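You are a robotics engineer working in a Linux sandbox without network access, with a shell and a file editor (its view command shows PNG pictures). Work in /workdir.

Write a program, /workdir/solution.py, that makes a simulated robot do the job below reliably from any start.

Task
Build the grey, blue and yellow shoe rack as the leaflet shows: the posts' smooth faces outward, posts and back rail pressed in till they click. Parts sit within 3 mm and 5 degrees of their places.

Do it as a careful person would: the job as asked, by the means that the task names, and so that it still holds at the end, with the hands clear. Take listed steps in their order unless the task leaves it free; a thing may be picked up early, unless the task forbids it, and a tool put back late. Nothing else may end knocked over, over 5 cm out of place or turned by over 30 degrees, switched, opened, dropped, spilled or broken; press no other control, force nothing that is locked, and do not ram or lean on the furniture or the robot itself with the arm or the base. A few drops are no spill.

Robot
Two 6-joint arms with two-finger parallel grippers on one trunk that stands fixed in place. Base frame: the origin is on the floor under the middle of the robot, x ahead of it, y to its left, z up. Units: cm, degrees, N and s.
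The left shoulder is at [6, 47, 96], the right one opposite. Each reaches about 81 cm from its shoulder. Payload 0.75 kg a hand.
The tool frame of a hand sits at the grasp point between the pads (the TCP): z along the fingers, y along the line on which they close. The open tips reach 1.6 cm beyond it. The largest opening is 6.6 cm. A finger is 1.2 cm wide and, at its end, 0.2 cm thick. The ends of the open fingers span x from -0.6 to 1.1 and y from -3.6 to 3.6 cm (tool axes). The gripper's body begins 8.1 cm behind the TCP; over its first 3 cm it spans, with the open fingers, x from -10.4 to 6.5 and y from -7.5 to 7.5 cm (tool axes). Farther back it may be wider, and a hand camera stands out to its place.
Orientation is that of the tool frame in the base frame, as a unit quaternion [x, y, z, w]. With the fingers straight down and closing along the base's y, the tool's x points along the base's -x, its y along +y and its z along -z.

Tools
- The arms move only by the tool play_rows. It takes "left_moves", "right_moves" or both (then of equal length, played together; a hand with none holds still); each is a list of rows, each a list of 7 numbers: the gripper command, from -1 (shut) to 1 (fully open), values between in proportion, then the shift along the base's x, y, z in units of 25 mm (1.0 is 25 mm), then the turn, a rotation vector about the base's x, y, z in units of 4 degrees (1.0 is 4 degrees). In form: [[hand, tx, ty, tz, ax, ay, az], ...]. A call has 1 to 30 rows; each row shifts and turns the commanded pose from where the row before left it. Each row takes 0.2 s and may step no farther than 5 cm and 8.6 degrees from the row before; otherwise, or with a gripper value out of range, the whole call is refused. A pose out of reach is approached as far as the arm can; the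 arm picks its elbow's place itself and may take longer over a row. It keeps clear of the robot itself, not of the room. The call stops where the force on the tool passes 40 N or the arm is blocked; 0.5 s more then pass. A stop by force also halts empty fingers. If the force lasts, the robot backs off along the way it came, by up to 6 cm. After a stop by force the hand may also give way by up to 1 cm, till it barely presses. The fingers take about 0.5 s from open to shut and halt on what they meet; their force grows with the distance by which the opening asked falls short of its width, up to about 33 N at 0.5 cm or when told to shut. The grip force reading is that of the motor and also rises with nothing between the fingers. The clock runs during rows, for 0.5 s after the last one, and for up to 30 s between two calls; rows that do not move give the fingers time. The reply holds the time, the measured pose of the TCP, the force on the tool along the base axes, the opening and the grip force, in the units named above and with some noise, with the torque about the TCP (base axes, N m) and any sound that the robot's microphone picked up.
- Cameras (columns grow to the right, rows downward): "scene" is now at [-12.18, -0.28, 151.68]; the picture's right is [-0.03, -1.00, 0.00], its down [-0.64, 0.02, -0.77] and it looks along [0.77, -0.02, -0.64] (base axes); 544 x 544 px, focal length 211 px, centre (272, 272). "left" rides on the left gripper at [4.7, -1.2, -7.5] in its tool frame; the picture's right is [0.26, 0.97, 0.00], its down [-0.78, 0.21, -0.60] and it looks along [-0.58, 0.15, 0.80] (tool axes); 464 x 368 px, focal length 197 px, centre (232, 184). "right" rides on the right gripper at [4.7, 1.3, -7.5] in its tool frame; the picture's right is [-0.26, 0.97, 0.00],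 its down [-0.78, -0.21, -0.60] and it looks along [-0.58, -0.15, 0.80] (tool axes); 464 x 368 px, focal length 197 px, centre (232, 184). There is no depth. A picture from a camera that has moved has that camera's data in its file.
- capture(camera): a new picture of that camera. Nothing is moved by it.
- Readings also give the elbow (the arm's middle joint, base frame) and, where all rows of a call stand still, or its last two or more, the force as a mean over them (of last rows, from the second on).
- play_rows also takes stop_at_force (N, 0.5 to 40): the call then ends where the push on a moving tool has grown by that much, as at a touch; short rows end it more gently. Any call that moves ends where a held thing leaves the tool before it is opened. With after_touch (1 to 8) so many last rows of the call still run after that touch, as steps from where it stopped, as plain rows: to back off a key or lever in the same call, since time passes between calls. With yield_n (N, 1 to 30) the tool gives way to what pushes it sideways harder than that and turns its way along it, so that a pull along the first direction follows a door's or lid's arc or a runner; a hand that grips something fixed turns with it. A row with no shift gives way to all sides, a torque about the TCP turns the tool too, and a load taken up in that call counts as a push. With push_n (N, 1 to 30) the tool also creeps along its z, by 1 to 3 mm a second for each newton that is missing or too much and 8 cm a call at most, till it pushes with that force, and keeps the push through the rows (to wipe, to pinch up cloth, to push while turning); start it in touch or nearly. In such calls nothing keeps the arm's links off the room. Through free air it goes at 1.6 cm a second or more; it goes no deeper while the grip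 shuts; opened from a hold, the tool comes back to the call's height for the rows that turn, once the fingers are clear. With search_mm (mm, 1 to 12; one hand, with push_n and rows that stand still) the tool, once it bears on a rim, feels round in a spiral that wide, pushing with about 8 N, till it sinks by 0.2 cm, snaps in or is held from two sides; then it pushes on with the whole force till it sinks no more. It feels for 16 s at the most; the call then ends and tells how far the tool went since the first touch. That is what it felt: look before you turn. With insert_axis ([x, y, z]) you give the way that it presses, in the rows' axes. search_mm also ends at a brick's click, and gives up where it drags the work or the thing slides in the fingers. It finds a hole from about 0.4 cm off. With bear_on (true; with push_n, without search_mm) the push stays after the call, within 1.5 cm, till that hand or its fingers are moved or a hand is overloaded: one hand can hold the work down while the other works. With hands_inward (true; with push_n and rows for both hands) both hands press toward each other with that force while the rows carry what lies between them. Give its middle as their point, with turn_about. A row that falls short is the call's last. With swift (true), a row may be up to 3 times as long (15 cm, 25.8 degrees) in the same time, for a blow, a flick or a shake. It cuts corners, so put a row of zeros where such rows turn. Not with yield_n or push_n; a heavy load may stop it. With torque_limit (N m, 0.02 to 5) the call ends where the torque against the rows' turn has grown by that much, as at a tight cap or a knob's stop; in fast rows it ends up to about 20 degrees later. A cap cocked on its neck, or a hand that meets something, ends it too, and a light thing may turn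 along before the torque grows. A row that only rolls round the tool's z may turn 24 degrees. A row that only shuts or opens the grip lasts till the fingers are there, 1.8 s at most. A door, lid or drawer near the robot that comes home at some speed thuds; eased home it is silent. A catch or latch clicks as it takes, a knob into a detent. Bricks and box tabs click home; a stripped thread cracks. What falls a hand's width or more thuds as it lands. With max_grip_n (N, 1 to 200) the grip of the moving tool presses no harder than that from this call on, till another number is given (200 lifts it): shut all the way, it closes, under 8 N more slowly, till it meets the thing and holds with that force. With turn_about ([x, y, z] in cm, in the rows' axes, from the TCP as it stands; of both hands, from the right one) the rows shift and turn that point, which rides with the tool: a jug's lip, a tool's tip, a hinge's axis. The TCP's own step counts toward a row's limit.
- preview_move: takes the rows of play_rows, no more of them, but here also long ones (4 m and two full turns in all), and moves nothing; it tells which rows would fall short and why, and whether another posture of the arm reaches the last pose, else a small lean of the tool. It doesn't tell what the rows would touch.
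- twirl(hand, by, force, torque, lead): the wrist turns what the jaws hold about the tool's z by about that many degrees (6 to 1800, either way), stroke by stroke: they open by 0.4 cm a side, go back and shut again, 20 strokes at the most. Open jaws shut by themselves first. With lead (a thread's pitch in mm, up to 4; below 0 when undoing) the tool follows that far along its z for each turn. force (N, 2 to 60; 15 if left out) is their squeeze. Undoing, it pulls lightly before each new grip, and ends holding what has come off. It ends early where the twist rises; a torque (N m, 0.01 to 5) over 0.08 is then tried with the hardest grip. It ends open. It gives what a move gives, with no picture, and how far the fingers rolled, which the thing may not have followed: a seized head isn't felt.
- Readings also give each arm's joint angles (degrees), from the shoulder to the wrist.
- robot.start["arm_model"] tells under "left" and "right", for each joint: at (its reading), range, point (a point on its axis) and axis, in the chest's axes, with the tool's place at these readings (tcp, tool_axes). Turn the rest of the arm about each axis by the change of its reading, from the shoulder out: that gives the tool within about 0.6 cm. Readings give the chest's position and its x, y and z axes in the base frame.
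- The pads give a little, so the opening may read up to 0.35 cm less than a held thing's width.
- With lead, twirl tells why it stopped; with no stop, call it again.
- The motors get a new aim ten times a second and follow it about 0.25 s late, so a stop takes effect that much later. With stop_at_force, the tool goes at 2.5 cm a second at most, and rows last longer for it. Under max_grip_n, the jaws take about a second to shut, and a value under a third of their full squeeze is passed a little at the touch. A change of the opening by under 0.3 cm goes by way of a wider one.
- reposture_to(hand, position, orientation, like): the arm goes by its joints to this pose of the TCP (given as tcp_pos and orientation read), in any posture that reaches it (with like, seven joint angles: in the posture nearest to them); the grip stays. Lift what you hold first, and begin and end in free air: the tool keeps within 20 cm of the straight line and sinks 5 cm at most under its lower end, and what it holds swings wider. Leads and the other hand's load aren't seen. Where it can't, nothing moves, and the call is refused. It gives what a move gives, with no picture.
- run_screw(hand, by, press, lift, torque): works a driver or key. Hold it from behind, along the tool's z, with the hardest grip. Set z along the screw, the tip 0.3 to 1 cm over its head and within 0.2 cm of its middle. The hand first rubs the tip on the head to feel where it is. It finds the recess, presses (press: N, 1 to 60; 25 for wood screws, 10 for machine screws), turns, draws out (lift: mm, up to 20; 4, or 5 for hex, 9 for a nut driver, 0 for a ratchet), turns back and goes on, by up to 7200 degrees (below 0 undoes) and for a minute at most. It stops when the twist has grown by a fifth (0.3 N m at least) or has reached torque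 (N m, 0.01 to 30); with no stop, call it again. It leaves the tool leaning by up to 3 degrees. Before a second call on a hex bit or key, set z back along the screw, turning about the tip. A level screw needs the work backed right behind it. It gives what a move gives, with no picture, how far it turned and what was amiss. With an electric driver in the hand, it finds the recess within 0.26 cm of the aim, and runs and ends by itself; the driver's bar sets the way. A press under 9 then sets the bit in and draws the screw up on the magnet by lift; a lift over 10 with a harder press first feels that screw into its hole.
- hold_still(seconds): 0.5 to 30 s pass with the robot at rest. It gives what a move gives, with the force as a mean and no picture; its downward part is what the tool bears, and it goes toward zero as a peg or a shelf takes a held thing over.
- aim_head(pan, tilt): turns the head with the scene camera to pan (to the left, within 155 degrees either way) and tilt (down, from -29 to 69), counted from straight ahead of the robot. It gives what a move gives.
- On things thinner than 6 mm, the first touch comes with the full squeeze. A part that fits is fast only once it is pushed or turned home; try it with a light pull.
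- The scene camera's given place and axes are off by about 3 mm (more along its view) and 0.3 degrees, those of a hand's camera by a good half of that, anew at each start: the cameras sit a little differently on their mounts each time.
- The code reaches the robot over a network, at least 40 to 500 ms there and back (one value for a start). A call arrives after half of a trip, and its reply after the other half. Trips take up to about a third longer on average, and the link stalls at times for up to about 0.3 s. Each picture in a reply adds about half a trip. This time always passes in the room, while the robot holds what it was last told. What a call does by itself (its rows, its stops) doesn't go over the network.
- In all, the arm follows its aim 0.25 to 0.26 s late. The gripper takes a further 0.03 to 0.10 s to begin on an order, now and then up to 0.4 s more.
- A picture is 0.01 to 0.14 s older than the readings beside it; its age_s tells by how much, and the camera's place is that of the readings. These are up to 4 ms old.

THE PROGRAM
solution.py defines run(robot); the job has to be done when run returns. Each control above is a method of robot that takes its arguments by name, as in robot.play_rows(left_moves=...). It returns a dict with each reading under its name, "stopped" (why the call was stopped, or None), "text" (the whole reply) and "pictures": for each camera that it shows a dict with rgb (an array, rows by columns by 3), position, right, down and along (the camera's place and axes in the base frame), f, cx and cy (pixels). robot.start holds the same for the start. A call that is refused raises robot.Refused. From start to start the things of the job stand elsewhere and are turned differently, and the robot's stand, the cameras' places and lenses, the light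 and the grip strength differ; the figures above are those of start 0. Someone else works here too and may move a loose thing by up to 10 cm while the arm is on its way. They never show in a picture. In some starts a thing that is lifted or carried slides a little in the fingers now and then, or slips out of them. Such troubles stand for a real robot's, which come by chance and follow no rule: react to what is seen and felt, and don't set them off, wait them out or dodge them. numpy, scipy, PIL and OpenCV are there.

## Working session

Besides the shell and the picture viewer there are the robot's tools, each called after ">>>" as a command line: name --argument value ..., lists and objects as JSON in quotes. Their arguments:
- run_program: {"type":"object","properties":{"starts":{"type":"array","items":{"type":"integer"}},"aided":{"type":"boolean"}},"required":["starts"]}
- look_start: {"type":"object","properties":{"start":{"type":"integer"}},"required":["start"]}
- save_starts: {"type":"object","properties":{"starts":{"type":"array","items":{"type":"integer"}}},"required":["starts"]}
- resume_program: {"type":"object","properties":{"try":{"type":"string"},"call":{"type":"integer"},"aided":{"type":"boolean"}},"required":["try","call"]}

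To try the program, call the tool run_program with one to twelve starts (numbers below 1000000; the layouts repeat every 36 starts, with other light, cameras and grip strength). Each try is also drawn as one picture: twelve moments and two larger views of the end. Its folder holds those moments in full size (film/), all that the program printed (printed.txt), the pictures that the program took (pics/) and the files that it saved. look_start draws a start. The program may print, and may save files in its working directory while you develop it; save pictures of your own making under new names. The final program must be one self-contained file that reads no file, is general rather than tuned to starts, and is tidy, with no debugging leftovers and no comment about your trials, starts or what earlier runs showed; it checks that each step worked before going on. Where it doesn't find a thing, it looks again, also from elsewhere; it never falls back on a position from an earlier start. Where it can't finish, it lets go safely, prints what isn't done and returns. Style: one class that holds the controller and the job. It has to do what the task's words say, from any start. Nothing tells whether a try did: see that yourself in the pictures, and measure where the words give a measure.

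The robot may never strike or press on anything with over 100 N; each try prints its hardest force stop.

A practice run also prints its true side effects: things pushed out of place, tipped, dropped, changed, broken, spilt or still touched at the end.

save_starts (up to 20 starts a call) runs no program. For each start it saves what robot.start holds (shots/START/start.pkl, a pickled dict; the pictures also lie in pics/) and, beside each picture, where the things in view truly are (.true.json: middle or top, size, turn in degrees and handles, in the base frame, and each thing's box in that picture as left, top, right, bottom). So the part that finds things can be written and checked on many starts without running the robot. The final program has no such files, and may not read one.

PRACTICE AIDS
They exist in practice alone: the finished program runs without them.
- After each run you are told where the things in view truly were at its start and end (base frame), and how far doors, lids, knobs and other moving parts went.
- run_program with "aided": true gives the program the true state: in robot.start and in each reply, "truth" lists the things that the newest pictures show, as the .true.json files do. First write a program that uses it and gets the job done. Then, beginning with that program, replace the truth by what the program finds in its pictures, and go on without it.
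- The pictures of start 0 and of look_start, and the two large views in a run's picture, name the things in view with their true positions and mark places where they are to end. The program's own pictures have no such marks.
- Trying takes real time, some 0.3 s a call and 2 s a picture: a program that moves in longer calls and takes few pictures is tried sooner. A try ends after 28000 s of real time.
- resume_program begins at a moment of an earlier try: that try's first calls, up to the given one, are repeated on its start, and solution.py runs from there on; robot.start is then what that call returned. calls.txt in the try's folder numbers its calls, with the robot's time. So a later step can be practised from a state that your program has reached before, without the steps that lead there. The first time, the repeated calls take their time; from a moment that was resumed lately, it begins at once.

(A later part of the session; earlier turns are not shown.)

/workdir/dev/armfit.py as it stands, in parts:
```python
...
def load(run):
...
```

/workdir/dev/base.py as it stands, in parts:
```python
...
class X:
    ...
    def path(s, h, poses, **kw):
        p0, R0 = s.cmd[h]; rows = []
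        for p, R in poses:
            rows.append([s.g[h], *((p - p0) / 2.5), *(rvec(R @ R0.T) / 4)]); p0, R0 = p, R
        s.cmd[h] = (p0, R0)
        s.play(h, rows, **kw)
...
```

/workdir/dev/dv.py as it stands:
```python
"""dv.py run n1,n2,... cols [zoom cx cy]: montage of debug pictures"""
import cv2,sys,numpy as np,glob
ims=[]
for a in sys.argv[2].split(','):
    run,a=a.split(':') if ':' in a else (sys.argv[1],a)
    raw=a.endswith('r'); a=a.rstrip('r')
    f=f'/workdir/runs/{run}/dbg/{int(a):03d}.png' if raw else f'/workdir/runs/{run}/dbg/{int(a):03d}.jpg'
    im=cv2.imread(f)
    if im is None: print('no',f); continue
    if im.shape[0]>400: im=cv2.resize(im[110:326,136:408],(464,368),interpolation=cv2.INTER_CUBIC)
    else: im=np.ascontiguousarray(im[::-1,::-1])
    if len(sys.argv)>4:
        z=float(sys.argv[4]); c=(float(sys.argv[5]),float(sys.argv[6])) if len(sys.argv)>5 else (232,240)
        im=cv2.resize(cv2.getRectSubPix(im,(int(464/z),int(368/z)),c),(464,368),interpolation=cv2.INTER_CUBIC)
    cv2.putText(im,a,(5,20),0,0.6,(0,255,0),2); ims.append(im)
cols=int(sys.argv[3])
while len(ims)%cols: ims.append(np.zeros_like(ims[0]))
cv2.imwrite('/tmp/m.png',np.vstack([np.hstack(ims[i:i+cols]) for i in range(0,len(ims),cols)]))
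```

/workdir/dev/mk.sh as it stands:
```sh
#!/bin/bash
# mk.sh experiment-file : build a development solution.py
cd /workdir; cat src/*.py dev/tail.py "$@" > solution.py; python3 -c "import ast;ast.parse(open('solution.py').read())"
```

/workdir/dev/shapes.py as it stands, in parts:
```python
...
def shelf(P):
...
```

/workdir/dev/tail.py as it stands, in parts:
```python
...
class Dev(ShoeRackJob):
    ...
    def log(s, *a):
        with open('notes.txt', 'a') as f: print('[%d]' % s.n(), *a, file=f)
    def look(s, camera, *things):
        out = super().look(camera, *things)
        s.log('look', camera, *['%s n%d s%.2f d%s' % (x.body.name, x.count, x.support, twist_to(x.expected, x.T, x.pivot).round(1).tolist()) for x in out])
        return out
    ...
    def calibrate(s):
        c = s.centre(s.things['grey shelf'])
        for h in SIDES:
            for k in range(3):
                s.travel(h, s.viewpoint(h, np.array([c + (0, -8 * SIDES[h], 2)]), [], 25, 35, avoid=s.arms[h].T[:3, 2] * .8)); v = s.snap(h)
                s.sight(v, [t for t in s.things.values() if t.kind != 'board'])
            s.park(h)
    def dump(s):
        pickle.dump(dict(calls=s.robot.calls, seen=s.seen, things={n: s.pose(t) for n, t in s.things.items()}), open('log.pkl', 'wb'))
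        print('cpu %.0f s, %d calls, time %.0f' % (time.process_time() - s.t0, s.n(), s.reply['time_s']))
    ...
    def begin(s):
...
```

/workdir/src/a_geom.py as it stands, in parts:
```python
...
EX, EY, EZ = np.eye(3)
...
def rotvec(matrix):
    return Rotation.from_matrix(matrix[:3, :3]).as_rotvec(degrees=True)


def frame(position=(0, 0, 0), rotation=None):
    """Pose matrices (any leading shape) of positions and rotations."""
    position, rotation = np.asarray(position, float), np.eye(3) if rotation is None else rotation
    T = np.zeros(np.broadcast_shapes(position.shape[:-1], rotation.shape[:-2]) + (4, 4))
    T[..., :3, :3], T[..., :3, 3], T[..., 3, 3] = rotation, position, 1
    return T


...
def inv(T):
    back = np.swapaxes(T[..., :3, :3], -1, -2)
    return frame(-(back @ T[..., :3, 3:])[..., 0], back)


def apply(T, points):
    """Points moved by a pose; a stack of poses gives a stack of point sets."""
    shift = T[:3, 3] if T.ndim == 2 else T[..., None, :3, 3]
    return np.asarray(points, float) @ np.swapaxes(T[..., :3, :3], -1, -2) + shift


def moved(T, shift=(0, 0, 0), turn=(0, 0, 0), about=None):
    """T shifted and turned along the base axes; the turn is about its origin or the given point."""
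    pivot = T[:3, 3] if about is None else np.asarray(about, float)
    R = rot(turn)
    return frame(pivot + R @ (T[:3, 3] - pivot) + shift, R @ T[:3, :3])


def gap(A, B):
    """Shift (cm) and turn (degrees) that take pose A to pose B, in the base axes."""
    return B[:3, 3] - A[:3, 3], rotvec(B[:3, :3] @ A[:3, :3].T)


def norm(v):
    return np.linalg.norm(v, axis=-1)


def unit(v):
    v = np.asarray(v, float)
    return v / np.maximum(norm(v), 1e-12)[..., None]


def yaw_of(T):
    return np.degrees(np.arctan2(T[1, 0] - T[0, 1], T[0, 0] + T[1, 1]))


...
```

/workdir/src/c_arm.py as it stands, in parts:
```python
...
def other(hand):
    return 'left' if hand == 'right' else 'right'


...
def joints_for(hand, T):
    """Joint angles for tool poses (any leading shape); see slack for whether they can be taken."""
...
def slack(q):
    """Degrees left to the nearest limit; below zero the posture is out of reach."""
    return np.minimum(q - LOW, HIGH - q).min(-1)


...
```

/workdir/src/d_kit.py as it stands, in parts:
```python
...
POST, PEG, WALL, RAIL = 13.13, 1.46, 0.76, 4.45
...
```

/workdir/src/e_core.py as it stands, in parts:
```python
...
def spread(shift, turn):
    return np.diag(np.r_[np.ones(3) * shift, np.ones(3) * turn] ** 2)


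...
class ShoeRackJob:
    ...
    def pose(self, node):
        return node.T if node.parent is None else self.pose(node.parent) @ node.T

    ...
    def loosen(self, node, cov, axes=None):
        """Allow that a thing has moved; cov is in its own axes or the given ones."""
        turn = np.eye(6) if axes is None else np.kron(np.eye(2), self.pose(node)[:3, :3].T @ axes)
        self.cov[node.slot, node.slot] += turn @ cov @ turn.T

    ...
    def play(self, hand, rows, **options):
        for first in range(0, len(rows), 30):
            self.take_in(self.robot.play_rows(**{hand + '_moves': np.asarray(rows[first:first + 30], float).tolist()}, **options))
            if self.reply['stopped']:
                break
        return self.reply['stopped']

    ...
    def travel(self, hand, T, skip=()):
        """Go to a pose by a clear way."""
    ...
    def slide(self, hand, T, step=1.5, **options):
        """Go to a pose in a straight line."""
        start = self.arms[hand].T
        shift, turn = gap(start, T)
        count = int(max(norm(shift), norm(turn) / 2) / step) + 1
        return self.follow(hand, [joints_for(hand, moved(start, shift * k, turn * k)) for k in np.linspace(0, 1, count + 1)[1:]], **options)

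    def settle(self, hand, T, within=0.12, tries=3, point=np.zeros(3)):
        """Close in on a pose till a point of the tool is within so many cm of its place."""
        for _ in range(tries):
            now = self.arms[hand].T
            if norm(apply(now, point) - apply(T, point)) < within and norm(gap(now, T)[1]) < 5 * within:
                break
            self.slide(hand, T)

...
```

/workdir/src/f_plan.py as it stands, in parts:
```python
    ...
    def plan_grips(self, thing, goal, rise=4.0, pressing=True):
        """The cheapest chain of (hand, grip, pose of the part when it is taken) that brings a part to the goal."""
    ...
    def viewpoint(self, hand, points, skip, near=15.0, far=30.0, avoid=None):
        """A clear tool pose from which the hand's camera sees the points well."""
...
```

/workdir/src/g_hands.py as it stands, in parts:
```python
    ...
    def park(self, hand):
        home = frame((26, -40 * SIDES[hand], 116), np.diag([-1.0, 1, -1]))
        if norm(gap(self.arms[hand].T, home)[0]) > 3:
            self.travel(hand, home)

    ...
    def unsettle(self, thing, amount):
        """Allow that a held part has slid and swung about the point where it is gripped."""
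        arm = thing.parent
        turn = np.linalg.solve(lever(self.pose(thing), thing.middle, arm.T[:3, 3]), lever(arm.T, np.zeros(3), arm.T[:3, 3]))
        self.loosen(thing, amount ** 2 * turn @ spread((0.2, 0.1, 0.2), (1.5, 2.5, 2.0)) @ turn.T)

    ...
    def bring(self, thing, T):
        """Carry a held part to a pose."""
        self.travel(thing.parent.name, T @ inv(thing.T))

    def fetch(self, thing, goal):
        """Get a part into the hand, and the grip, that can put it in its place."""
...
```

View /tmp/m.png

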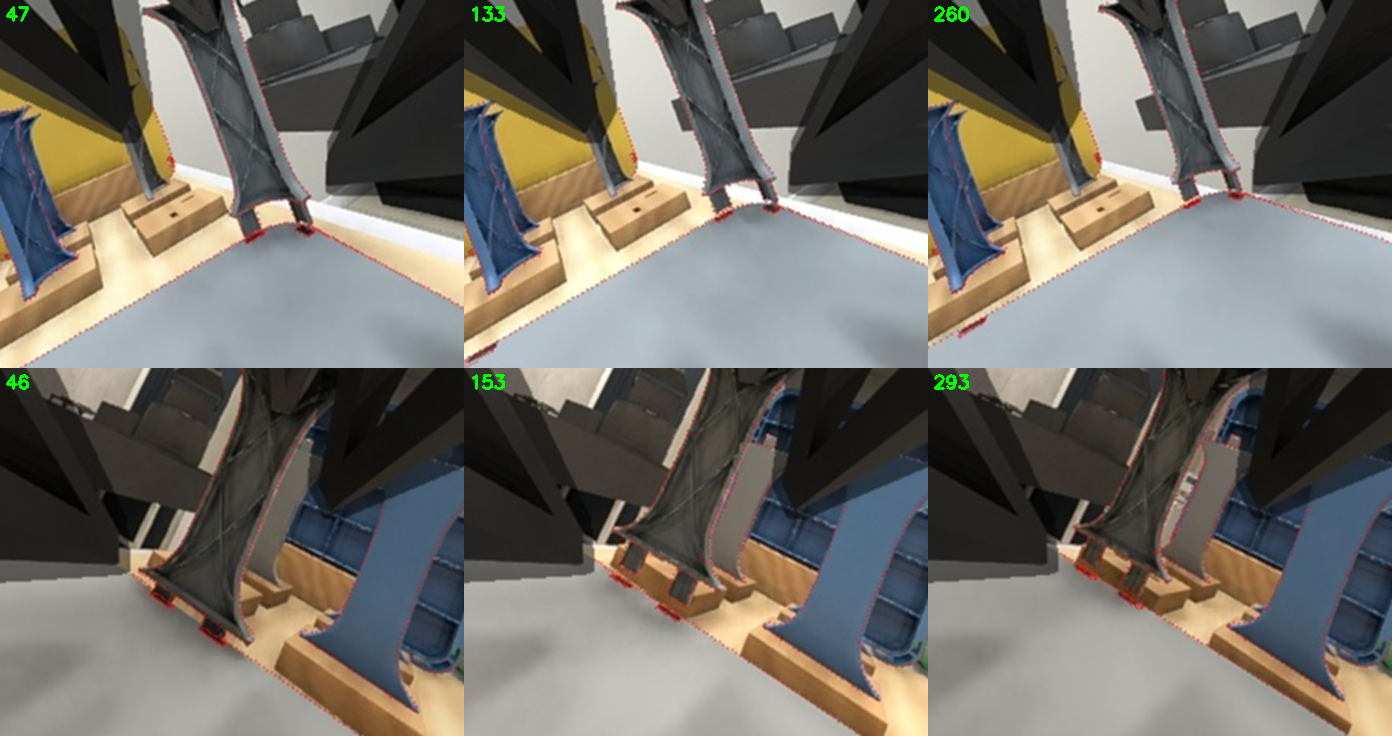

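```bash
cd /workdir; python3 - <<'E'
import json
for n in range(36):
    t=json.load(open(f'shots/{n}/pics/000_scene.true.json'))['things']
    g=[x for x in t if x['name']=='grey rack shelf']
    if not g: print(n,'none'); continue
    print(n,g[0]['centre'],g[0]['yaw'],[ (x['name'][0]+x['name'].split()[1][0], round(x['tilt'])) for x in t if ('post' in x['name'] or 'rail' in x['name']) and x['tilt']>4], len(t))
E
cat > dev/x5.py <<'E'
class Exp(Dev):
    def rel(s, post, goal):
        d = inv(goal) @ s.pose(post); p = np.array([-1.0 if post.kind[0] == 'c' else -.45, 0, -PEG]); return np.r_[apply(d, p) - p * (1, 1, 0), rotvec(d)]
    def fit(s, post, shelf, site, trials):
        goal = lambda z, x=0, y=0: s.pose(shelf) @ site @ frame((x, y, z))
        hand = s.fetch(post, goal(0)); eye = other(hand); arm = s.arms[hand]
        s.park(eye); s.bring(post, goal(4.0)); s.look(hand, shelf, post)
        pts = apply(goal(0), [(-.5, y, z) for y in (-1.6, 1.6) for z in (0.3, 0.3, 2, 2, 5, 9)])
        s.travel(eye, s.viewpoint(eye, pts, [post.name, shelf.name], 19, 28)); s.look(eye, shelf, post)
        first = s.arms[eye].T[:3, 2]
        s.travel(eye, s.viewpoint(eye, pts, [post.name, shelf.name], 19, 28, avoid=first)); s.look(eye, shelf, post)
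        def see(k=.3, d=.3, both=False):
            r = s.rel(post, goal(0)); a = s.pose(shelf); s.unsettle(post, k); s.loosen(shelf, spread((d, d, 0), (0, 0, 4 * d))); s.look(eye, shelf, post)
            if both: s.look(hand, shelf, post)
            return r, s.rel(post, goal(0)), arm.force, np.concatenate(gap(a, s.pose(shelf)))
        pegs = post.shape.V[post.shape.V[:, 2] < -1]
        rng = np.random.default_rng(int(s.pose(shelf)[0, 3] * 1000))
        for k in range(trials):
            way = 1 if k % 2 else -1
            rec = dict(post=post.name, k=k, way=way, tilt=rng.choice([5, 9, 14]), push=rng.choice([1, 3]))
            u = np.array([way, 0, 0.]) if post.kind[0] == 'c' else unit([way, 1 if k // 2 % 2 else -1, 0])
            tip = pegs[pegs @ u > (pegs @ u).max() - .02].mean(0)
            def leant(z, lead, tilt): return s.pose(shelf) @ site @ moved(np.eye(4), (PEG + z) * EZ - lead * u, tilt * np.cross(EZ, u), tip)
            T = leant(.3, .45, rec['tilt']) @ inv(post.T)
            if slack(joints_for(hand, T)) < -3: continue
            s.slide(hand, leant(.6, .45, rec['tilt']) @ inv(post.T)); see(.5, .05)
            s.settle(hand, leant(.3, .45, rec['tilt']) @ inv(post.T), .12, 2, point=apply(post.T, tip))
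            err = lambda: apply(inv(goal(0)) @ s.pose(post), tip) - tip * (1, 1, 0)
            rec['hover'] = err() + .45 * u
            d = goal(0)[:3, :3] @ u; opt = dict(push_n=int(rec['push']), insert_axis=[0, 0, -1])
            s.play(hand, [np.r_[-1, np.zeros(6)]] * 4, **opt); rec['land'] = err() + .45 * u
            s.play(hand, [np.r_[-1, d * .08 / 2.5, 0, 0, 0]] * 14 + [np.r_[-1, np.zeros(6)]] * 2, **opt); rec['drag0'] = err()
            rec['see'] = see(.6); rec['drag'] = err()
            n = 10; w = -rec['tilt'] * np.cross(EZ, d) / n
            s.play(hand, [np.r_[-1, d * .02 / 2.5, w / 4]] * n + [np.r_[-1, np.zeros(6)]] * 3, turn_about=(apply(s.pose(post), tip) - arm.T[:3, 3]).tolist(), **opt)
            rec['end'] = see(.6)
            s.trials.append(rec); pickle.dump(s.trials, open('trials.pkl', 'wb'))
            if 'snap' in s.reply['text']: break
            s.slide(hand, moved(arm.T, (0, 0, 1.2 - s.rel(post, goal(0))[2])), .5); see(.6, both=True)
            if s.rel(post, goal(0))[2] < .1: s.slide(hand, moved(arm.T, (0, 0, 1)), .5); see(.6)
    def go(s):
        s.begin(); s.calibrate(); s.trials = []
        T = s.things; shelf = T['grey shelf']
        kind = 'corner' if yaw_of(shelf.T) > 0 else 'side'
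        best = None
        for post in [t for t in T.values() if t.kind == kind + ' post']:
            for side in (1, -1):
                site = (corner_site if kind == 'corner' else side_site)(side)
                try: plan = s.plan_grips(post, s.pose(shelf) @ site)
                except Trouble: continue
                if best is None or plan.cost < best[0]: best = plan.cost, post, site
        s.fit(best[1], shelf, best[2], 16)
E
cat > dev/tr.py <<'E'
import pickle,sys,numpy as np,glob
f=lambda v:' '.join('%3d'%round(100*x) for x in v[:3])
for run in sys.argv[1:]:
  for p in sorted(glob.glob(f'/workdir/runs/{run}*/trials.pkl')):
    R=pickle.load(open(p,'rb')); print(p.split('/')[-2],R[0]['post'])
    for r in R:
        print('w%2d t%2d p%d land %s drag %s |%s sh%2d end %s sh%2d'%(r['way'],r['tilt'],r['push'],f(r['land']),f(r['drag0']),f(r['drag']),100*np.linalg.norm(r['see'][3][:3]),f(r['end'][1]),100*np.linalg.norm(r['end'][3][:3])))
E
dev/mk.sh dev/x5.py; OMP_NUM_THREADS=1 timeout 300 python3 dev/fake.py 3
```

```text
0 [47.4, 1.4, 75.7] -99.0 [('gc', 90), ('bc', 87)] 13
1 [47.5, 8.0, 75.7] 91.0 [('gc', 90), ('bc', 90)] 14
2 [50.6, -4.6, 75.7] -91.0 [('bc', 90)] 13
3 [45.0, -10.0, 75.7] 84.0 [] 14
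4 [52.6, 6.0, 75.7] -86.0 [('gc', 90), ('bc', 90)] 14
5 [45.5, 4.9, 75.7] -85.0 [('bc', 12), ('yb', 90)] 15
cpu 26 s, 230 calls, time 222Traceback (most recent call last):
  File "<stdin>", line 3, in <module>
FileNotFoundError: [Errno 2] No such file or directory: 'shots/6/pics/000_scene.true.json'
```

```bash
cd /workdir; python3 - <<'E'
import json,os
for n in range(36):
    p=f'shots/{n}/pics/000_scene.true.json'
    if not os.path.exists(p): continue
    t=json.load(open(p))['things']
    g=[x for x in t if x['name']=='grey rack shelf']
    if not g: print(n,'none'); continue
    print(n,g[0]['centre'][:2],g[0]['yaw'],' '.join(x['name'][0]+x['name'].split()[1][0]+str(round(x['tilt'])) for x in t if ('post' in x['name'] or 'rail' in x['name']) and x['tilt']>4))
E
tail -5 solution.py | cut -c1-100; ls dev/x5.py
```

```text
0 [47.4, 1.4] -99.0 gc90 bc87
1 [47.5, 8.0] 91.0 gc90 bc90
2 [50.6, -4.6] -91.0 bc90
3 [45.0, -10.0] 84.0 
4 [52.6, 6.0] -86.0 gc90 bc90
5 [45.5, 4.9] -85.0 bc12 yb90
7 [46.0, -7.0] -90.0 gc107
8 [46.6, 2.6] -87.0 gc90 gc90 bc90
9 [40.8, -6.2] 178.0 bc89 bc90 yb98
10 [51.6, -2.8] 91.0 gc79 gc90 bc90
11 [57.9, 15.5] -177.0 gc88 gc14 yb97
12 [47.8, 3.9] -173.0 gc90 bc9 bc90
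13 [39.4, -11.7] -91.0 yb90
14 [42.9, 2.2] 12.0 
15 [53.1, -2.8] -94.0 gc90
16 [52.8, -1.4] -90.0 bc90
17 [40.2, 14.0] -176.0 
19 [51.8, -5.1] 171.0 gc83 bc100
20 [41.3, -8.3] 91.0 bc90 bc90 yb90
21 [52.3, -2.0] -5.0 gc19 bc87
22 [46.0, -9.1] 92.0 gc77 bc90 bc90 yb90
23 [54.0, -9.4] 92.0 bc90
24 [42.2, -1.1] -170.0 
25 [53.2, -6.3] -87.0 gc97 gc90 bc90 bc81
26 [57.2, -2.2] -169.0 gc90 gc90 bc90
27 [47.3, -6.1] -87.0 bc15
28 [48.3, -3.1] 8.0 bc90 yb74
29 [49.5, 2.2] 101.0 gc89 bc91
30 [41.2, -8.6] 90.0 bc90
31 [39.4, -8.4] 88.0 gc9 bc90
32 [53.1, 0.1] 95.0 gc13 bc90 yb98
33 [48.5, 9.1] -91.0 
34 [44.1, 5.2] -92.0 bc90
35 [52.1, 0.3] 110.0 yb90
                site = (corner_site if kind == 'corner' else side_site)(side)
                try: plan = s.plan_grips(post, s.pose(shelf) @ site)
                except Trouble: continue
                if best is None or plan.cost < best[0]: best = plan.cost, post, site
        s.fit(best[1], shelf, best[2], 16)
dev/x5.py
```

>>> run_program --starts '[3,23,30,20,5,33,34,13]' --aided true

```text
start 3: the program ran to its end; ended at 124 s after 67 calls; force stops 0; side effects: gr post0 back right is still touched; picture: runs/018_start3/film.png
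truly, at the start (base frame, cm): grey rack shelf middle [45.0, -10.0, 75.7], turned 84.0 degrees; grey corner post middle [34.1, -32.2, 83.1], turned -89.0 degrees; grey corner post middle [34.3, -41.2, 83.1], turned -89.0 degrees; grey side post middle [34.1, 9.6, 83.1], turned -89.0 degrees; grey side post middle [33.9, 18.6, 83.1], turned -89.0 degrees; blue rack shelf middle [40.2, 28.9, 88.0], turned 1.0 degrees; blue corner post middle [45.1, -32.0, 83.1], turned -89.0 degrees; blue corner post middle [45.3, -41.0, 83.1], turned -89.0 degrees; blue side post middle [45.1, 9.9, 83.1], turned -89.0 degrees; blue side post middle [44.9, 18.9, 83.1], turned -89.0 degrees; yellow rack shelf middle [42.1, -52.1, 88.0], turned 1.0 degrees; yellow back rail middle [55.9, -37.8, 77.9], turned -89.0 degrees; rack parts board middle [45.1, -11.5, 76.9], turned -89.0 degrees; green football shirt middle [39.6, 44.7, 77.0], its own corners (two of the hem, then the upper outer ends) [[36.1, 45.8, 74.1], [37.1, 51.6, 74.2], [35.2, 47.9, 76.3], [43.1, 44.7, 74.1]], the middle of its top edge [43.0, 51.1, 74.2], 21% lying open
truly, at the end (base frame, cm): grey rack shelf middle [46.5, -9.1, 75.7], turned 82.0 degrees; grey corner post middle [34.4, -17.9, 83.1], turned 171.0 degrees; grey corner post middle [34.3, -41.2, 83.1], turned -89.0 degrees; grey side post middle [34.1, 9.6, 83.1], turned -89.0 degrees; grey side post middle [33.9, 18.6, 83.1], turned -89.0 degrees; blue rack shelf middle [40.2, 28.9, 88.0], turned 1.0 degrees; blue corner post middle [45.1, -32.0, 83.1], turned -89.0 degrees; blue corner post middle [45.3, -41.0, 83.1], turned -89.0 degrees; blue side post middle [45.1, 9.9, 83.1], turned -89.0 degrees; blue side post middle [44.9, 18.9, 83.1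], turned -89.0 degrees; yellow rack shelf middle [42.1, -52.1, 88.0], turned 1.0 degrees; yellow back rail middle [55.9, -37.8, 77.9], turned -89.0 degrees; rack parts board middle [45.1, -11.5, 76.9], turned -89.0 degrees
cpu 7 s, 67 calls, time 124

start 23: the program ran to its end; ended at 160 s after 92 calls; force stops 0; side effects: gr post0 back right is still touched; picture: runs/018_start23/film.png
truly, at the start (base frame, cm): grey rack shelf middle [54.0, -9.4, 75.7], turned 92.0 degrees; grey corner post middle [33.9, -32.4, 83.1], turned -90.0 degrees; grey corner post middle [33.9, -41.4, 83.1], turned -90.0 degrees; grey side post middle [35.0, 9.4, 83.1], turned -90.0 degrees; grey side post middle [35.0, 18.4, 83.1], turned -90.0 degrees; blue rack shelf middle [41.5, 28.5, 88.0], turned 0.0 degrees; blue corner post middle [44.9, -32.4, 83.1], turned -90.0 degrees; blue corner post middle [26.4, -44.4, 75.9], turned 0.0 degrees; blue side post middle [46.0, 9.4, 83.1], turned -90.0 degrees; blue side post middle [46.0, 18.4, 83.1], turned -90.0 degrees; yellow rack shelf middle [41.5, -52.5, 88.0], turned 0.0 degrees; yellow back rail middle [55.7, -38.5, 77.9], turned -90.0 degrees; rack parts board middle [45.5, -12.0, 76.9], turned -90.0 degrees
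truly, at the end (base frame, cm): grey rack shelf middle [54.8, -8.9, 75.7], turned 89.0 degrees; grey corner post middle [43.9, -19.1, 83.1], turned 178.0 degrees; grey corner post middle [34.0, -41.4, 83.1], turned -90.0 degrees; grey side post middle [35.0, 9.4, 83.1], turned -90.0 degrees; grey side post middle [35.0, 18.4, 83.1], turned -90.0 degrees; blue rack shelf middle [41.5, 28.5, 88.0], turned 0.0 degrees; blue corner post middle [44.9, -32.4, 83.1], turned -90.0 degrees; blue corner post middle [26.4, -44.4, 75.9], turned 0.0 degrees; blue side post middle [46.0, 9.4, 83.1], turned -90.0 degrees; blue side post middle [46.0, 18.4, 83.1], turned -90.0 degrees; yellow rack shelf middle [41.5, -52.5, 88.0], turned 0.0 degrees; yellow back rail middle [55.7, -38.5, 77.9], turned -90.0 degrees; rack parts board middle [45.5, -12.0, 76.9], turned -90.0 degrees
cpu 8 s, 92 calls, time 160

start 30: the program ran to its end; ended at 139 s after 69 calls; force stops 0; side effects: gr post0 back right is still touched; picture: runs/018_start30/film.png
truly, at the start (base frame, cm): grey rack shelf middle [41.2, -8.6, 75.7], turned 90.0 degrees; grey corner post middle [36.6, -30.5, 83.1], turned -89.0 degrees; grey corner post middle [36.8, -39.5, 83.1], turned -89.0 degrees; grey side post middle [36.7, 11.3, 83.1], turned -89.0 degrees; grey side post middle [36.5, 20.3, 83.1], turned -89.0 degrees; blue rack shelf middle [42.7, 30.6, 88.0], turned 1.0 degrees; blue corner post middle [42.6, -19.9, 78.5], turned 14.0 degrees; blue corner post middle [47.8, -39.2, 83.1], turned -89.0 degrees; blue side post middle [47.7, 11.6, 83.1], turned -89.0 degrees; blue side post middle [47.5, 20.6, 83.1], turned -89.0 degrees; yellow rack shelf middle [44.7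, -50.4, 88.0], turned 1.0 degrees; yellow back rail middle [58.5, -36.0, 77.9], turned -89.0 degrees; rack parts board middle [47.7, -9.8, 76.9], turned -89.0 degrees; green football shirt middle [39.6, 44.7, 77.0], its own corners (two of the hem, then the upper outer ends) [[36.1, 45.8, 74.1], [37.1, 51.6, 74.2], [35.2, 47.9, 76.3], [43.1, 44.7, 74.1]], the middle of its top edge [43.0, 51.0, 74.2], 21% lying open
truly, at the end (base frame, cm): grey rack shelf middle [41.9, -8.0, 75.7], turned 90.0 degrees; grey corner post middle [31.1, -18.2, 83.1], turned 178.0 degrees; grey corner post middle [36.8, -39.5, 83.1], turned -89.0 degrees; grey side post middle [36.7, 11.3, 83.1], turned -89.0 degrees; grey side post middle [36.5, 20.3, 83.1], turned -89.0 degrees; blue rack shelf middle [42.7, 30.6, 88.0], turned 1.0 degrees; blue corner post middle [43.1, -19.3, 78.5], turned 13.0 degrees; blue corner post middle [47.8, -39.2, 83.1], turned -89.0 degrees; blue side post middle [47.7, 11.6, 83.1], turned -89.0 degrees; blue side post middle [47.5, 20.6, 83.1], turned -89.0 degrees; yellow rack shelf middle [44.7, -50.4, 88.0], turned 1.0 degrees; yellow back rail middle [58.5, -36.0, 77.9], turned -89.0 degrees; rack parts board middle [47.7, -9.8, 76.9], turned -89.0 degrees
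cpu 8 s, 69 calls, time 139

start 20: the program ran to its end; ended at 118 s after 65 calls; force stops 0; side effects: gr post0 back right is still touched; picture: runs/018_start20/film.png
truly, at the start (base frame, cm): grey rack shelf middle [41.3, -8.3, 75.7], turned 91.0 degrees; grey corner post middle [35.1, -29.3, 83.1], turned -92.0 degrees; grey corner post middle [34.8, -38.3, 83.1], turned -92.0 degrees; grey side post middle [37.6, 12.4, 83.1], turned -92.0 degrees; grey side post middle [37.9, 21.4, 83.1], turned -92.0 degrees; blue rack shelf middle [44.7, 31.3, 88.0], turned -2.0 degrees; blue corner post middle [43.0, -23.6, 76.8], turned -90.0 degrees; blue corner post middle [46.5, -39.0, 78.5], turned 12.0 degrees; blue side post middle [48.6, 12.1, 83.1], turned -92.0 degrees; blue side post middle [48.9, 21.1, 83.1], turned -92.0 degrees; yellow rack shelf middle [42.0, -49.6, 88.0], turned -2.0 degrees; yellow back rail middle [63.8, -40.2, 76.7], turned 92.0 degrees; rack parts board middle [47.3, -9.3, 76.9], turned -92.0 degrees
truly, at the end (base frame, cm): grey rack shelf middle [42.8, -6.6, 75.7], turned 91.0 degrees; grey corner post middle [32.2, -17.1, 83.1], turned 179.0 degrees; grey corner post middle [34.8, -38.3, 83.1], turned -92.0 degrees; grey side post middle [37.6, 12.4, 83.1], turned -92.0 degrees; grey side post middle [37.9, 21.4, 83.1], turned -92.0 degrees; blue rack shelf middle [44.7, 31.3, 88.0], turned -2.0 degrees; blue corner post middle [43.0, -23.6, 76.8], turned -90.0 degrees; blue corner post middle [46.5, -39.0, 78.5], turned 12.0 degrees; blue side post middle [48.6, 12.1, 83.1], turned -92.0 degrees; blue side post middle [48.9, 21.1, 83.1], turned -92.0 degrees; yellow rack shelf middle [42.0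, -49.6, 88.0], turned -2.0 degrees; yellow back rail middle [63.8, -40.2, 76.7], turned 92.0 degrees; rack parts board middle [47.3, -9.3, 76.9], turned -92.0 degrees
cpu 8 s, 65 calls, time 118

start 5: the program ran to its end; ended at 93 s after 45 calls; force stops 0; side effects: gr post0 right is still touched; picture: runs/018_start5/film.png
truly, at the start (base frame, cm): grey rack shelf middle [45.5, 4.9, 75.7], turned -85.0 degrees; grey corner post middle [33.9, -17.4, 83.1], turned -90.0 degrees; grey corner post middle [33.9, -26.4, 83.1], turned -90.0 degrees; grey side post middle [35.0, 24.4, 83.1], turned -90.0 degrees; grey side post middle [35.0, 33.4, 83.1], turned -90.0 degrees; blue rack shelf middle [41.5, 43.5, 88.0], turned 0.0 degrees; blue corner post middle [44.9, -17.4, 83.1], turned -90.0 degrees; blue corner post middle [43.9, -33.3, 82.9], turned -128.0 degrees; blue side post middle [46.0, 24.4, 83.1], turned -90.0 degrees; blue side post middle [46.0, 33.4, 83.1], turned -90.0 degrees; yellow rack shelf middle [41.5, -37.5, 88.0], turned 0.0 degrees; yellow back rail middle [61.7, -30.2, 76.7], turned 89.0 degrees; rack parts board middle [45.5, 3.0, 76.9], turned -90.0 degrees; green football shirt middle [39.6, 59.7, 77.0], its own corners (two of the hem, then the upper outer ends) [[36.1, 60.8, 74.1], [37.1, 66.6, 74.2], [35.2, 62.9, 76.3], [43.1, 59.7, 74.1]], the middle of its top edge [43.0, 66.0, 74.2], 21% lying open; shoe rack leaflet middle [78.3, 28.9, 87.3], turned -90.0 degrees
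truly, at the end (base frame, cm): grey rack shelf middle [45.9, 4.4, 75.7], turned -85.0 degrees; grey corner post middle [33.9, -17.4, 83.1], turned -90.0 degrees; grey corner post middle [33.9, -26.4, 83.1], turned -90.0 degrees; grey side post middle [39.5, 16.1, 83.1], turned 95.0 degrees; grey side post middle [35.0, 33.4, 83.1], turned -90.0 degrees; blue rack shelf middle [41.5, 43.5, 88.0], turned 0.0 degrees; blue corner post middle [44.9, -17.4, 83.1], turned -90.0 degrees; blue corner post middle [43.9, -33.3, 82.9], turned -128.0 degrees; blue side post middle [46.0, 24.4, 83.1], turned -90.0 degrees; blue side post middle [46.0, 33.4, 83.1], turned -90.0 degrees; yellow rack shelf middle [41.5, -37.5, 88.0], turned 0.0 degrees; yellow back rail middle [61.7, -30.2, 76.7], turned 89.0 degrees; rack parts board middle [45.5, 3.0, 76.9], turned -90.0 degrees; shoe rack leaflet middle [78.3, 28.9, 87.3], turned -90.0 degrees
cpu 5 s, 45 calls, time 93

start 33: the program ran to its end; ended at 112 s after 45 calls; force stops 0; side effects: gr post0 right is still touched; picture: runs/018_start33/film.png
truly, at the start (base frame, cm): grey rack shelf middle [48.5, 9.1, 75.7], turned -91.0 degrees; grey corner post middle [36.1, -11.1, 83.1], turned -91.0 degrees; grey corner post middle [35.9, -20.1, 83.1], turned -91.0 degrees; grey side post middle [37.8, 30.7, 83.1], turned -91.0 degrees; grey side post middle [38.0, 39.7, 83.1], turned -91.0 degrees; blue rack shelf middle [44.7, 49.7, 88.0], turned -1.0 degrees; blue corner post middle [47.1, -11.3, 83.1], turned -91.0 degrees; blue corner post middle [46.9, -20.3, 83.1], turned -91.0 degrees; blue side post middle [48.8, 30.5, 83.1], turned -91.0 degrees; blue side post middle [49.0, 39.5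, 83.1], turned -91.0 degrees; yellow rack shelf middle [43.3, -31.3, 88.0], turned -1.0 degrees; yellow back rail middle [64.2, -22.5, 77.9], turned 99.0 degrees; rack parts board middle [48.0, 9.1, 76.9], turned -91.0 degrees; green football shirt middle [39.6, 64.7, 77.0], its own corners (two of the hem, then the upper outer ends) [[36.1, 65.8, 74.1], [37.1, 71.6, 74.2], [35.2, 67.9, 76.3], [43.1, 64.7, 74.1]], the middle of its top edge [43.0, 71.0, 74.2], 21% lying open; shoe rack leaflet middle [79.2, 35.5, 87.3], turned -88.0 degrees
truly, at the end (base frame, cm): grey rack shelf middle [49.0, 8.3, 75.7], turned -92.0 degrees; grey corner post middle [36.1, -11.1, 83.1], turned -91.0 degrees; grey corner post middle [35.9, -20.1, 83.1], turned -91.0 degrees; grey side post middle [43.9, 20.6, 83.1], turned 87.0 degrees; grey side post middle [38.0, 39.7, 83.1], turned -91.0 degrees; blue rack shelf middle [44.7, 49.7, 88.0], turned -1.0 degrees; blue corner post middle [47.1, -11.3, 83.1], turned -91.0 degrees; blue corner post middle [46.9, -20.3, 83.1], turned -91.0 degrees; blue side post middle [48.8, 30.5, 83.1], turned -91.0 degrees; blue side post middle [49.0, 39.5, 83.1], turned -91.0 degrees; yellow rack shelf middle [43.3, -31.3, 88.0], turned -1.0 degrees; yellow back rail middle [64.2, -22.5, 77.9], turned 99.0 degrees; rack parts board middle [48.0, 9.1, 76.9], turned -91.0 degrees; shoe rack leaflet middle [79.2, 35.5, 87.3], turned -88.0 degrees
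cpu 5 s, 45 calls, time 112

start 34: the program ran to its end; ended at 95 s after 47 calls; force stops 0; side effects: gr post0 right is still touched; picture: runs/018_start34/film.png
truly, at the start (base frame, cm): grey rack shelf middle [44.1, 5.2, 75.7], turned -92.0 degrees; grey corner post middle [31.2, -14.8, 83.1], turned -92.0 degrees; grey corner post middle [30.9, -23.8, 83.1], turned -92.0 degrees; grey side post middle [34.0, 27.0, 83.1], turned -92.0 degrees; grey side post middle [34.4, 36.0, 83.1], turned -92.0 degrees; blue rack shelf middle [41.3, 45.8, 88.0], turned -2.0 degrees; blue corner post middle [42.2, -15.2, 83.1], turned -92.0 degrees; blue corner post middle [33.4, -30.2, 76.8], turned 88.0 degrees; blue side post middle [45.0, 26.5, 83.1], turned -92.0 degrees; blue side post middle [45.4, 35.5, 83.1], turned -92.0 degrees; yellow rack shelf middle [38.0, -35.1, 88.0], turned -2.0 degrees; yellow back rail middle [52.7, -21.7, 77.9], turned -92.0 degrees; rack parts board middle [43.6, 5.2, 76.9], turned -92.0 degrees
truly, at the end (base frame, cm): grey rack shelf middle [44.4, 4.6, 75.7], turned -92.0 degrees; grey corner post middle [31.2, -14.8, 83.1], turned -92.0 degrees; grey corner post middle [30.9, -23.8, 83.1], turned -92.0 degrees; grey side post middle [39.5, 16.9, 83.1], turned 87.0 degrees; grey side post middle [34.4, 36.0, 83.1], turned -92.0 degrees; blue rack shelf middle [41.3, 45.8, 88.0], turned -2.0 degrees; blue corner post middle [42.2, -15.2, 83.1], turned -92.0 degrees; blue corner post middle [33.4, -30.2, 76.8], turned 88.0 degrees; blue side post middle [45.0, 26.5, 83.1], turned -92.0 degrees; blue side post middle [45.4, 35.5, 83.1], turned -92.0 degrees; yellow rack shelf middle [38.0, -35.1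, 88.0], turned -2.0 degrees; yellow back rail middle [52.7, -21.7, 77.9], turned -92.0 degrees; rack parts board middle [43.6, 5.2, 76.9], turned -92.0 degrees; shoe rack leaflet middle [77.4, 31.2, 87.3], turned -86.0 degrees; green football shirt middle [34.6, 59.7, 77.0], its own corners (two of the hem, then the upper outer ends) [[31.1, 60.8, 74.1], [32.1, 66.6, 74.2], [30.2, 62.9, 76.3], [38.1, 59.7, 74.1]], the middle of its top edge [38.0, 66.0, 74.2], 21% lying open
cpu 5 s, 47 calls, time 95

start 13: the program ran to its end; ended at 164 s after 93 calls; force stops 0; side effects: gr post0 right is still touched; picture: runs/018_start13/film.png
truly, at the start (base frame, cm): grey rack shelf middle [39.4, -11.7, 75.7], turned -91.0 degrees; grey corner post middle [32.8, -29.5, 83.1], turned -90.0 degrees; grey corner post middle [32.8, -38.5, 83.1], turned -90.0 degrees; grey side post middle [34.2, 12.3, 83.1], turned -90.0 degrees; grey side post middle [34.3, 21.3, 83.1], turned -90.0 degrees; blue rack shelf middle [40.9, 31.4, 88.0], turned 0.0 degrees; blue corner post middle [43.8, -29.6, 83.1], turned -90.0 degrees; blue corner post middle [43.8, -38.6, 83.1], turned -90.0 degrees; blue side post middle [45.2, 12.2, 83.1], turned -90.0 degrees; blue side post middle [45.3, 21.2, 83.1], turned -90.0 degrees; yellow rack shelf middle [40.3, -49.6, 88.0], turned 0.0 degrees; yellow back rail middle [65.2, -39.3, 75.8], turned -95.0 degrees; rack parts board middle [44.6, -9.2, 76.9], turned -90.0 degrees
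truly, at the end (base frame, cm): grey rack shelf middle [39.7, -11.6, 75.8], turned -92.0 degrees; grey corner post middle [32.8, -29.5, 83.1], turned -90.0 degrees; grey corner post middle [32.8, -38.5, 83.1], turned -90.0 degrees; grey side post middle [34.8, 0.7, 83.1], turned 88.0 degrees; grey side post middle [34.3, 21.3, 83.1], turned -90.0 degrees; blue rack shelf middle [40.9, 31.4, 88.0], turned 0.0 degrees; blue corner post middle [43.8, -29.6, 83.1], turned -90.0 degrees; blue corner post middle [43.8, -38.6, 83.1], turned -90.0 degrees; blue side post middle [45.2, 12.2, 83.1], turned -90.0 degrees; blue side post middle [45.3, 21.2, 83.1], turned -90.0 degrees; yellow rack shelf middle [40.3, -49.6, 88.0], turned 0.0 degrees; yellow back rail middle [65.2, -39.3, 75.8], turned -95.0 degrees; rack parts board middle [44.6, -9.2, 76.9], turned -90.0 degrees
cpu 10 s, 93 calls, time 163
```

```bash
cd /workdir; python3 dev/tr.py 018; grep -h play runs/018_start5/notes.txt runs/018_start3/notes.txt | cut -c1-330 | tail -12
```

```text
018_start13 grey side post 1
w 1 t 5 p1 land -44 -22  48 drag -78  -4  -3 |-79   3  -4 sh12 end   0 -71   2 sh 6
w-1 t 9 p1 land -62 -45  22 drag -48 -65  19 |-57 -58  28 sh 3 end -93 -27   5 sh 2
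w 1 t14 p3 land -46 -21  -4 drag -27 -41 -19 |-69 -63 -17 sh 0 end -45 -13   2 sh 2
w 1 t 5 p1 land   5   2  14 drag   9  -6 -22 | 14  -3 -20 sh 4 end   6  -7 -98 sh65
w-1 t 9 p3 land -44   5  -7 drag -65 -46 -134 | -2 -19 -128 sh53 end   5 -10 -149 sh 2
018_start20 grey corner post 1
w-1 t 9 p1 land -12   7  18 drag -67  -1 -64 |  5  13 -70 sh71 end -40   4 -147 sh 0
w 1 t14 p3 land -44 -12  54 drag -39  -7 -27 |-41  -7 -26 sh 2 end -62 -43  -9 sh 1
w-1 t14 p3 land -32   5   0 drag -46  10 -132 |  5  20 -133 sh21 end  -3   1 -154 sh85
018_start23 grey corner post 1
w-1 t 5 p1 land -12   2  14 drag -64  25  13 |-49  39  16 sh 6 end -65  23  38 sh 4
w 1 t 9 p1 land   7   7  40 drag   9 -18  26 |-43 -36  44 sh 8 end -21 -48  55 sh 1
w-1 t 9 p1 land  54 -33  48 drag   5 -28  31 | 77  -5  36 sh 3 end  85 -28  51 sh 1
w 1 t 5 p3 land  -2   9  29 drag  30   1  16 |-45 -13  24 sh 4 end -31   2  30 sh 0
w-1 t 9 p1 land   8   1  27 drag -50   7   6 |  5  30  11 sh 1 end   7  27 -112 sh84
018_start3 grey corner post 1
w-1 t 5 p1 land  10 -18  23 drag   6 -24 -33 | 10 -27 -35 sh 6 end  27 -65 -141 sh28
w 1 t 9 p3 land -72 -16  60 drag -70 -22 -11 |-58 -66 -15 sh 4 end -46 -96  -9 sh 0
w-1 t 9 p3 land -41   1   3 drag -60  -9 -141 |  5  14 -145 sh44 end  22 -34 -154 sh81
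018_start30 grey corner post 1
w-1 t14 p3 land  17   7 -12 drag   1  16 -27 | 37 -10 -11 sh 2 end   5   3 -69 sh19
w 1 t14 p1 land -26  -9  55 drag  32   0 -16 | 10 -10  -8 sh 1 end  11  -2 -72 sh46
w-1 t 9 p3 land -12   3   5 drag -55  -9 -139 |  8   1 -137 sh30 end -24  33 -139 sh56
018_start33 grey side post 1
w-1 t14 p1 land   6  14   4 drag -27  -9 -94 | 12   2 -85 sh39 end  -2   7 -137 sh65
018_start34 grey side post 1
w-1 t14 p3 land -11 -17   0 drag -54 -52 -122 | 18 -33 -114 sh29 end  13 -37 -152 sh37
018_start5 grey side post 1
w-1 t14 p3 land  16  -4  -7 drag -20 -46 -95 | 10 -11 -84 sh13 end   8 -18 -141 sh53
[44] play left {'turn_about': [-0.6189526096466409, 2.2589114925901264, -13.137349572873276], 'push_n': 3, 'insert_axis': [0, 0, -1]} None heard: snap
[66] play right {'turn_about': [-0.8089305228830526, -0.7834025881098903, -13.993679853992646], 'push_n': 3, 'insert_axis': [0, 0, -1]} None heard: snap
```

```bash
cd /workdir; grep look runs/018_start23/notes.txt | cut -c1-170 | head -24; ls runs/018_start23/dbg | grep jpg | tr '\n' ' '
```

```text
[24] look right grey corner post 1 n135 s0.82 d[0.0, -0.0, 0.0, -0.3, -0.1, -0.4]
[33] look right grey shelf n119 s0.64 d[0.0, -0.1, 0.0, -0.0, -0.0, 0.0] grey corner post 1 n67 s0.69 d[0.7, -0.3, 0.1, -4.1, -6.9, 3.3]
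[35] look left grey shelf n210 s0.95 d[0.1, 0.0, 0.1, 0.2, 0.1, -0.1] grey corner post 1 n172 s0.75 d[0.0, 0.1, -0.0, 0.6, -0.2, -1.4]
[37] look left grey shelf n197 s0.96 d[0.0, 0.0, 0.0, 0.0, 0.0, -0.0] grey corner post 1 n160 s0.22 d[0.0, 0.1, 0.0, 0.1, 0.0, -0.3]
[39] look left grey shelf n171 s0.91 d[0.0, 0.0, -0.0, 0.0, 0.0, 0.0] grey corner post 1 n158 s0.44 d[0.1, 0.2, 0.0, 1.1, -0.5, 0.2]
[43] look left grey shelf n171 s0.89 d[0.0, 0.1, -0.0, 0.0, 0.0, 0.1] grey corner post 1 n150 s0.62 d[0.1, -0.0, 0.0, -1.1, 0.1, 1.3]
[45] look left grey shelf n177 s0.95 d[0.0, -0.0, -0.0, 0.0, 0.0, 0.1] grey corner post 1 n152 s0.70 d[-0.1, -0.0, 0.2, -1.4, 1.0, 0.8]
[47] look left grey shelf n179 s0.97 d[0.0, -0.0, -0.0, 0.0, 0.0, 0.0] grey corner post 1 n157 s0.71 d[0.1, 0.4, 0.2, 3.2, -0.5, 1.0]
[48] look right grey shelf n78 s0.85 d[0.2, -0.0, 0.0, 0.1, -0.1, -0.1] grey corner post 1 n84 s0.44 d[-0.0, 0.1, 0.0, 1.0, 1.8, -0.1]
[50] look left grey shelf n173 s0.95 d[0.0, 0.0, -0.0, 0.0, -0.0, -0.1] grey corner post 1 n137 s0.77 d[-0.0, 0.1, 0.1, 0.4, 0.3, 0.3]
[55] look left grey shelf n160 s0.91 d[-0.0, 0.1, -0.0, 0.0, 0.0, -0.1] grey corner post 1 n142 s0.77 d[0.0, 0.3, 0.1, 2.6, -1.2, 0.9]
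[57] look left grey shelf n163 s0.90 d[0.0, -0.0, -0.0, 0.0, 0.0, 0.0] grey corner post 1 n164 s0.74 d[0.0, 0.2, 0.0, 1.6, -0.3, 0.3]
[59] look left grey shelf n163 s0.86 d[0.0, 0.0, -0.0, 0.0, 0.0, -0.0] grey corner post 1 n165 s0.76 d[-0.1, -0.0, -0.0, -0.1, 0.7, 0.0]
[60] look right grey shelf n150 s0.63 d[0.1, -0.1, -0.0, -0.0, -0.0, -0.4] grey corner post 1 n82 s0.61 d[0.1, 0.0, 0.1, -0.4, 0.3, -1.0]
[62] look left grey shelf n169 s0.91 d[-0.0, 0.0, -0.0, 0.0, 0.0, 0.1] grey corner post 1 n150 s0.76 d[-0.0, 0.0, -0.0, 0.5, 0.1, 0.2]
[67] look left grey shelf n155 s0.93 d[0.0, 0.0, -0.0, 0.0, -0.0, 0.2] grey corner post 1 n153 s0.68 d[-0.2, -0.3, 0.0, -2.9, 1.0, -1.1]
[69] look left grey shelf n153 s0.96 d[0.0, -0.0, -0.0, 0.0, -0.0, -0.0] grey corner post 1 n156 s0.76 d[-0.1, -0.1, -0.0, -1.4, 1.4, -0.6]
[71] look left grey shelf n171 s0.98 d[-0.0, -0.0, -0.0, 0.0, -0.0, 0.1] grey corner post 1 n161 s0.77 d[-0.0, 0.2, 0.0, 1.9, 0.1, 0.1]
[72] look right grey shelf n131 s0.60 d[-0.0, 0.0, -0.0, 0.0, 0.1, -0.0] grey corner post 1 n80 s0.74 d[-0.3, 0.2, -0.0, 2.5, 3.9, -0.1]
[74] look left grey shelf n173 s0.99 d[-0.0, 0.0, -0.0, 0.0, -0.0, -0.0] grey corner post 1 n155 s0.78 d[0.1, 0.0, -0.0, 0.3, -0.3, 0.1]
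[78] look left grey shelf n151 s0.96 d[0.0, 0.1, -0.0, 0.0, -0.0, 0.0] grey corner post 1 n151 s0.75 d[0.2, 0.3, 0.1, 3.1, -1.7, 0.2]
[80] look left grey shelf n157 s0.97 d[0.0, -0.0, -0.0, 0.0, -0.0, -0.0] grey corner post 1 n150 s0.77 d[0.1, 0.1, 0.1, 1.4, -0.9, 0.5]
[82] look left grey shelf n167 s0.99 d[-0.0, -0.0, -0.0, 0.0, 0.0, 0.1] grey corner post 1 n158 s0.78 d[-0.1, -0.0, 0.0, -0.5, 0.1, 0.5]
[83] look right grey shelf n153 s0.84 d[0.1, -0.0, -0.0, 0.0, 0.0, -0.2] grey corner post 1 n120 s0.64 d[-0.0, 0.1, -0.0, 0.5, 0.6, 0.2]
007.jpg 009.jpg 011.jpg 013.jpg 016.jpg 018.jpg 020.jpg 024.jpg 033.jpg 035.jpg 037.jpg 039.jpg 043.jpg 045.jpg 047.jpg 048.jpg 050.jpg 055.jpg 057.jpg 059.jpg 060.jpg 062.jpg 067.jpg 069.jpg 071.jpg 072.jpg 074.jpg 078.jpg 080.jpg 082.jpg 083.jpg 085.jpg 090.jpg 092.jpg 
```

```bash
cd /workdir; python3 dev/dv.py 018_start23 33,35,37,47,48,60 3 1.5 232 220
```

```text
(no output)
```

View /tmp/m.png

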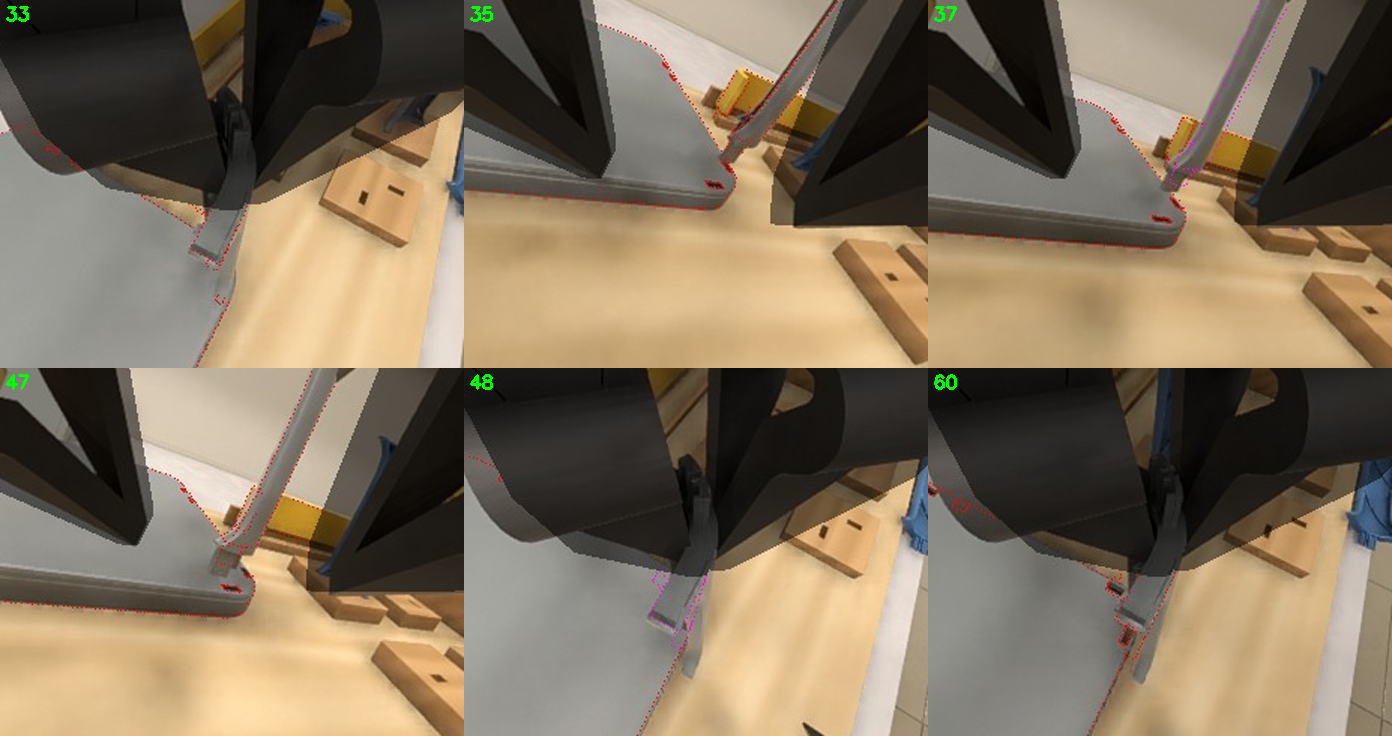

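```bash
cd /workdir; python3 - <<'E'
import pickle
L=pickle.load(open('runs/018_start5/log.pkl','rb'))
for n,k,r in L['calls']:
    if 'snap' in r.get('text',''): print({a:b for a,b in r.items() if a not in('text','truth') and not a.startswith(('left','right','chest'))}); 
E
ls pics | head -30; ls runs | head -60 | tr '\n' ' '; cat dev/surv.py
```

```text
{'stopped': None, 'time_s': 93.2, 'head pan, tilt': [0.1, 50.0], 'heard': 'snap', 'pictures': {}}
003_start3 004_start5 005_start5 006_start3 007_start3 008_start3 009_start3 010_start3 010_start5 011_start34 012_start34 013_start0 013_start1 013_start10 013_start11 013_start2 013_start3 013_start34 013_start4 013_start5 013_start7 013_start8 013_start9 014_start3 014_start34 014_start5 015_start3 015_start5 016_start3 017_start3 017_start5 018_start13 018_start20 018_start23 018_start3 018_start30 018_start33 018_start34 018_start5 import cv2,sys,pickle,numpy as np
ims=[]
for a in sys.argv[1].split(','):
    run,i=a.split(':'); L=pickle.load(open(f'runs/{run}/log.pkl','rb')); l=L[int(i)]; im=l[2]['pictures'][l[1]]['rgb'][:,:,::-1]
    im=np.ascontiguousarray(im[::-1,::-1]) if l[1]!='scene' else cv2.resize(im[110:326,136:408],(464,368),interpolation=cv2.INTER_CUBIC)
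    cv2.putText(im,a,(5,20),0,0.6,(0,0,255),2); ims.append(im)
cols=int(sys.argv[2])
while len(ims)%cols: ims.append(np.zeros_like(ims[0]))
cv2.imwrite('/tmp/m2.png',np.vstack([np.hstack(ims[i:i+cols]) for i in range(0,len(ims),cols)]))
```

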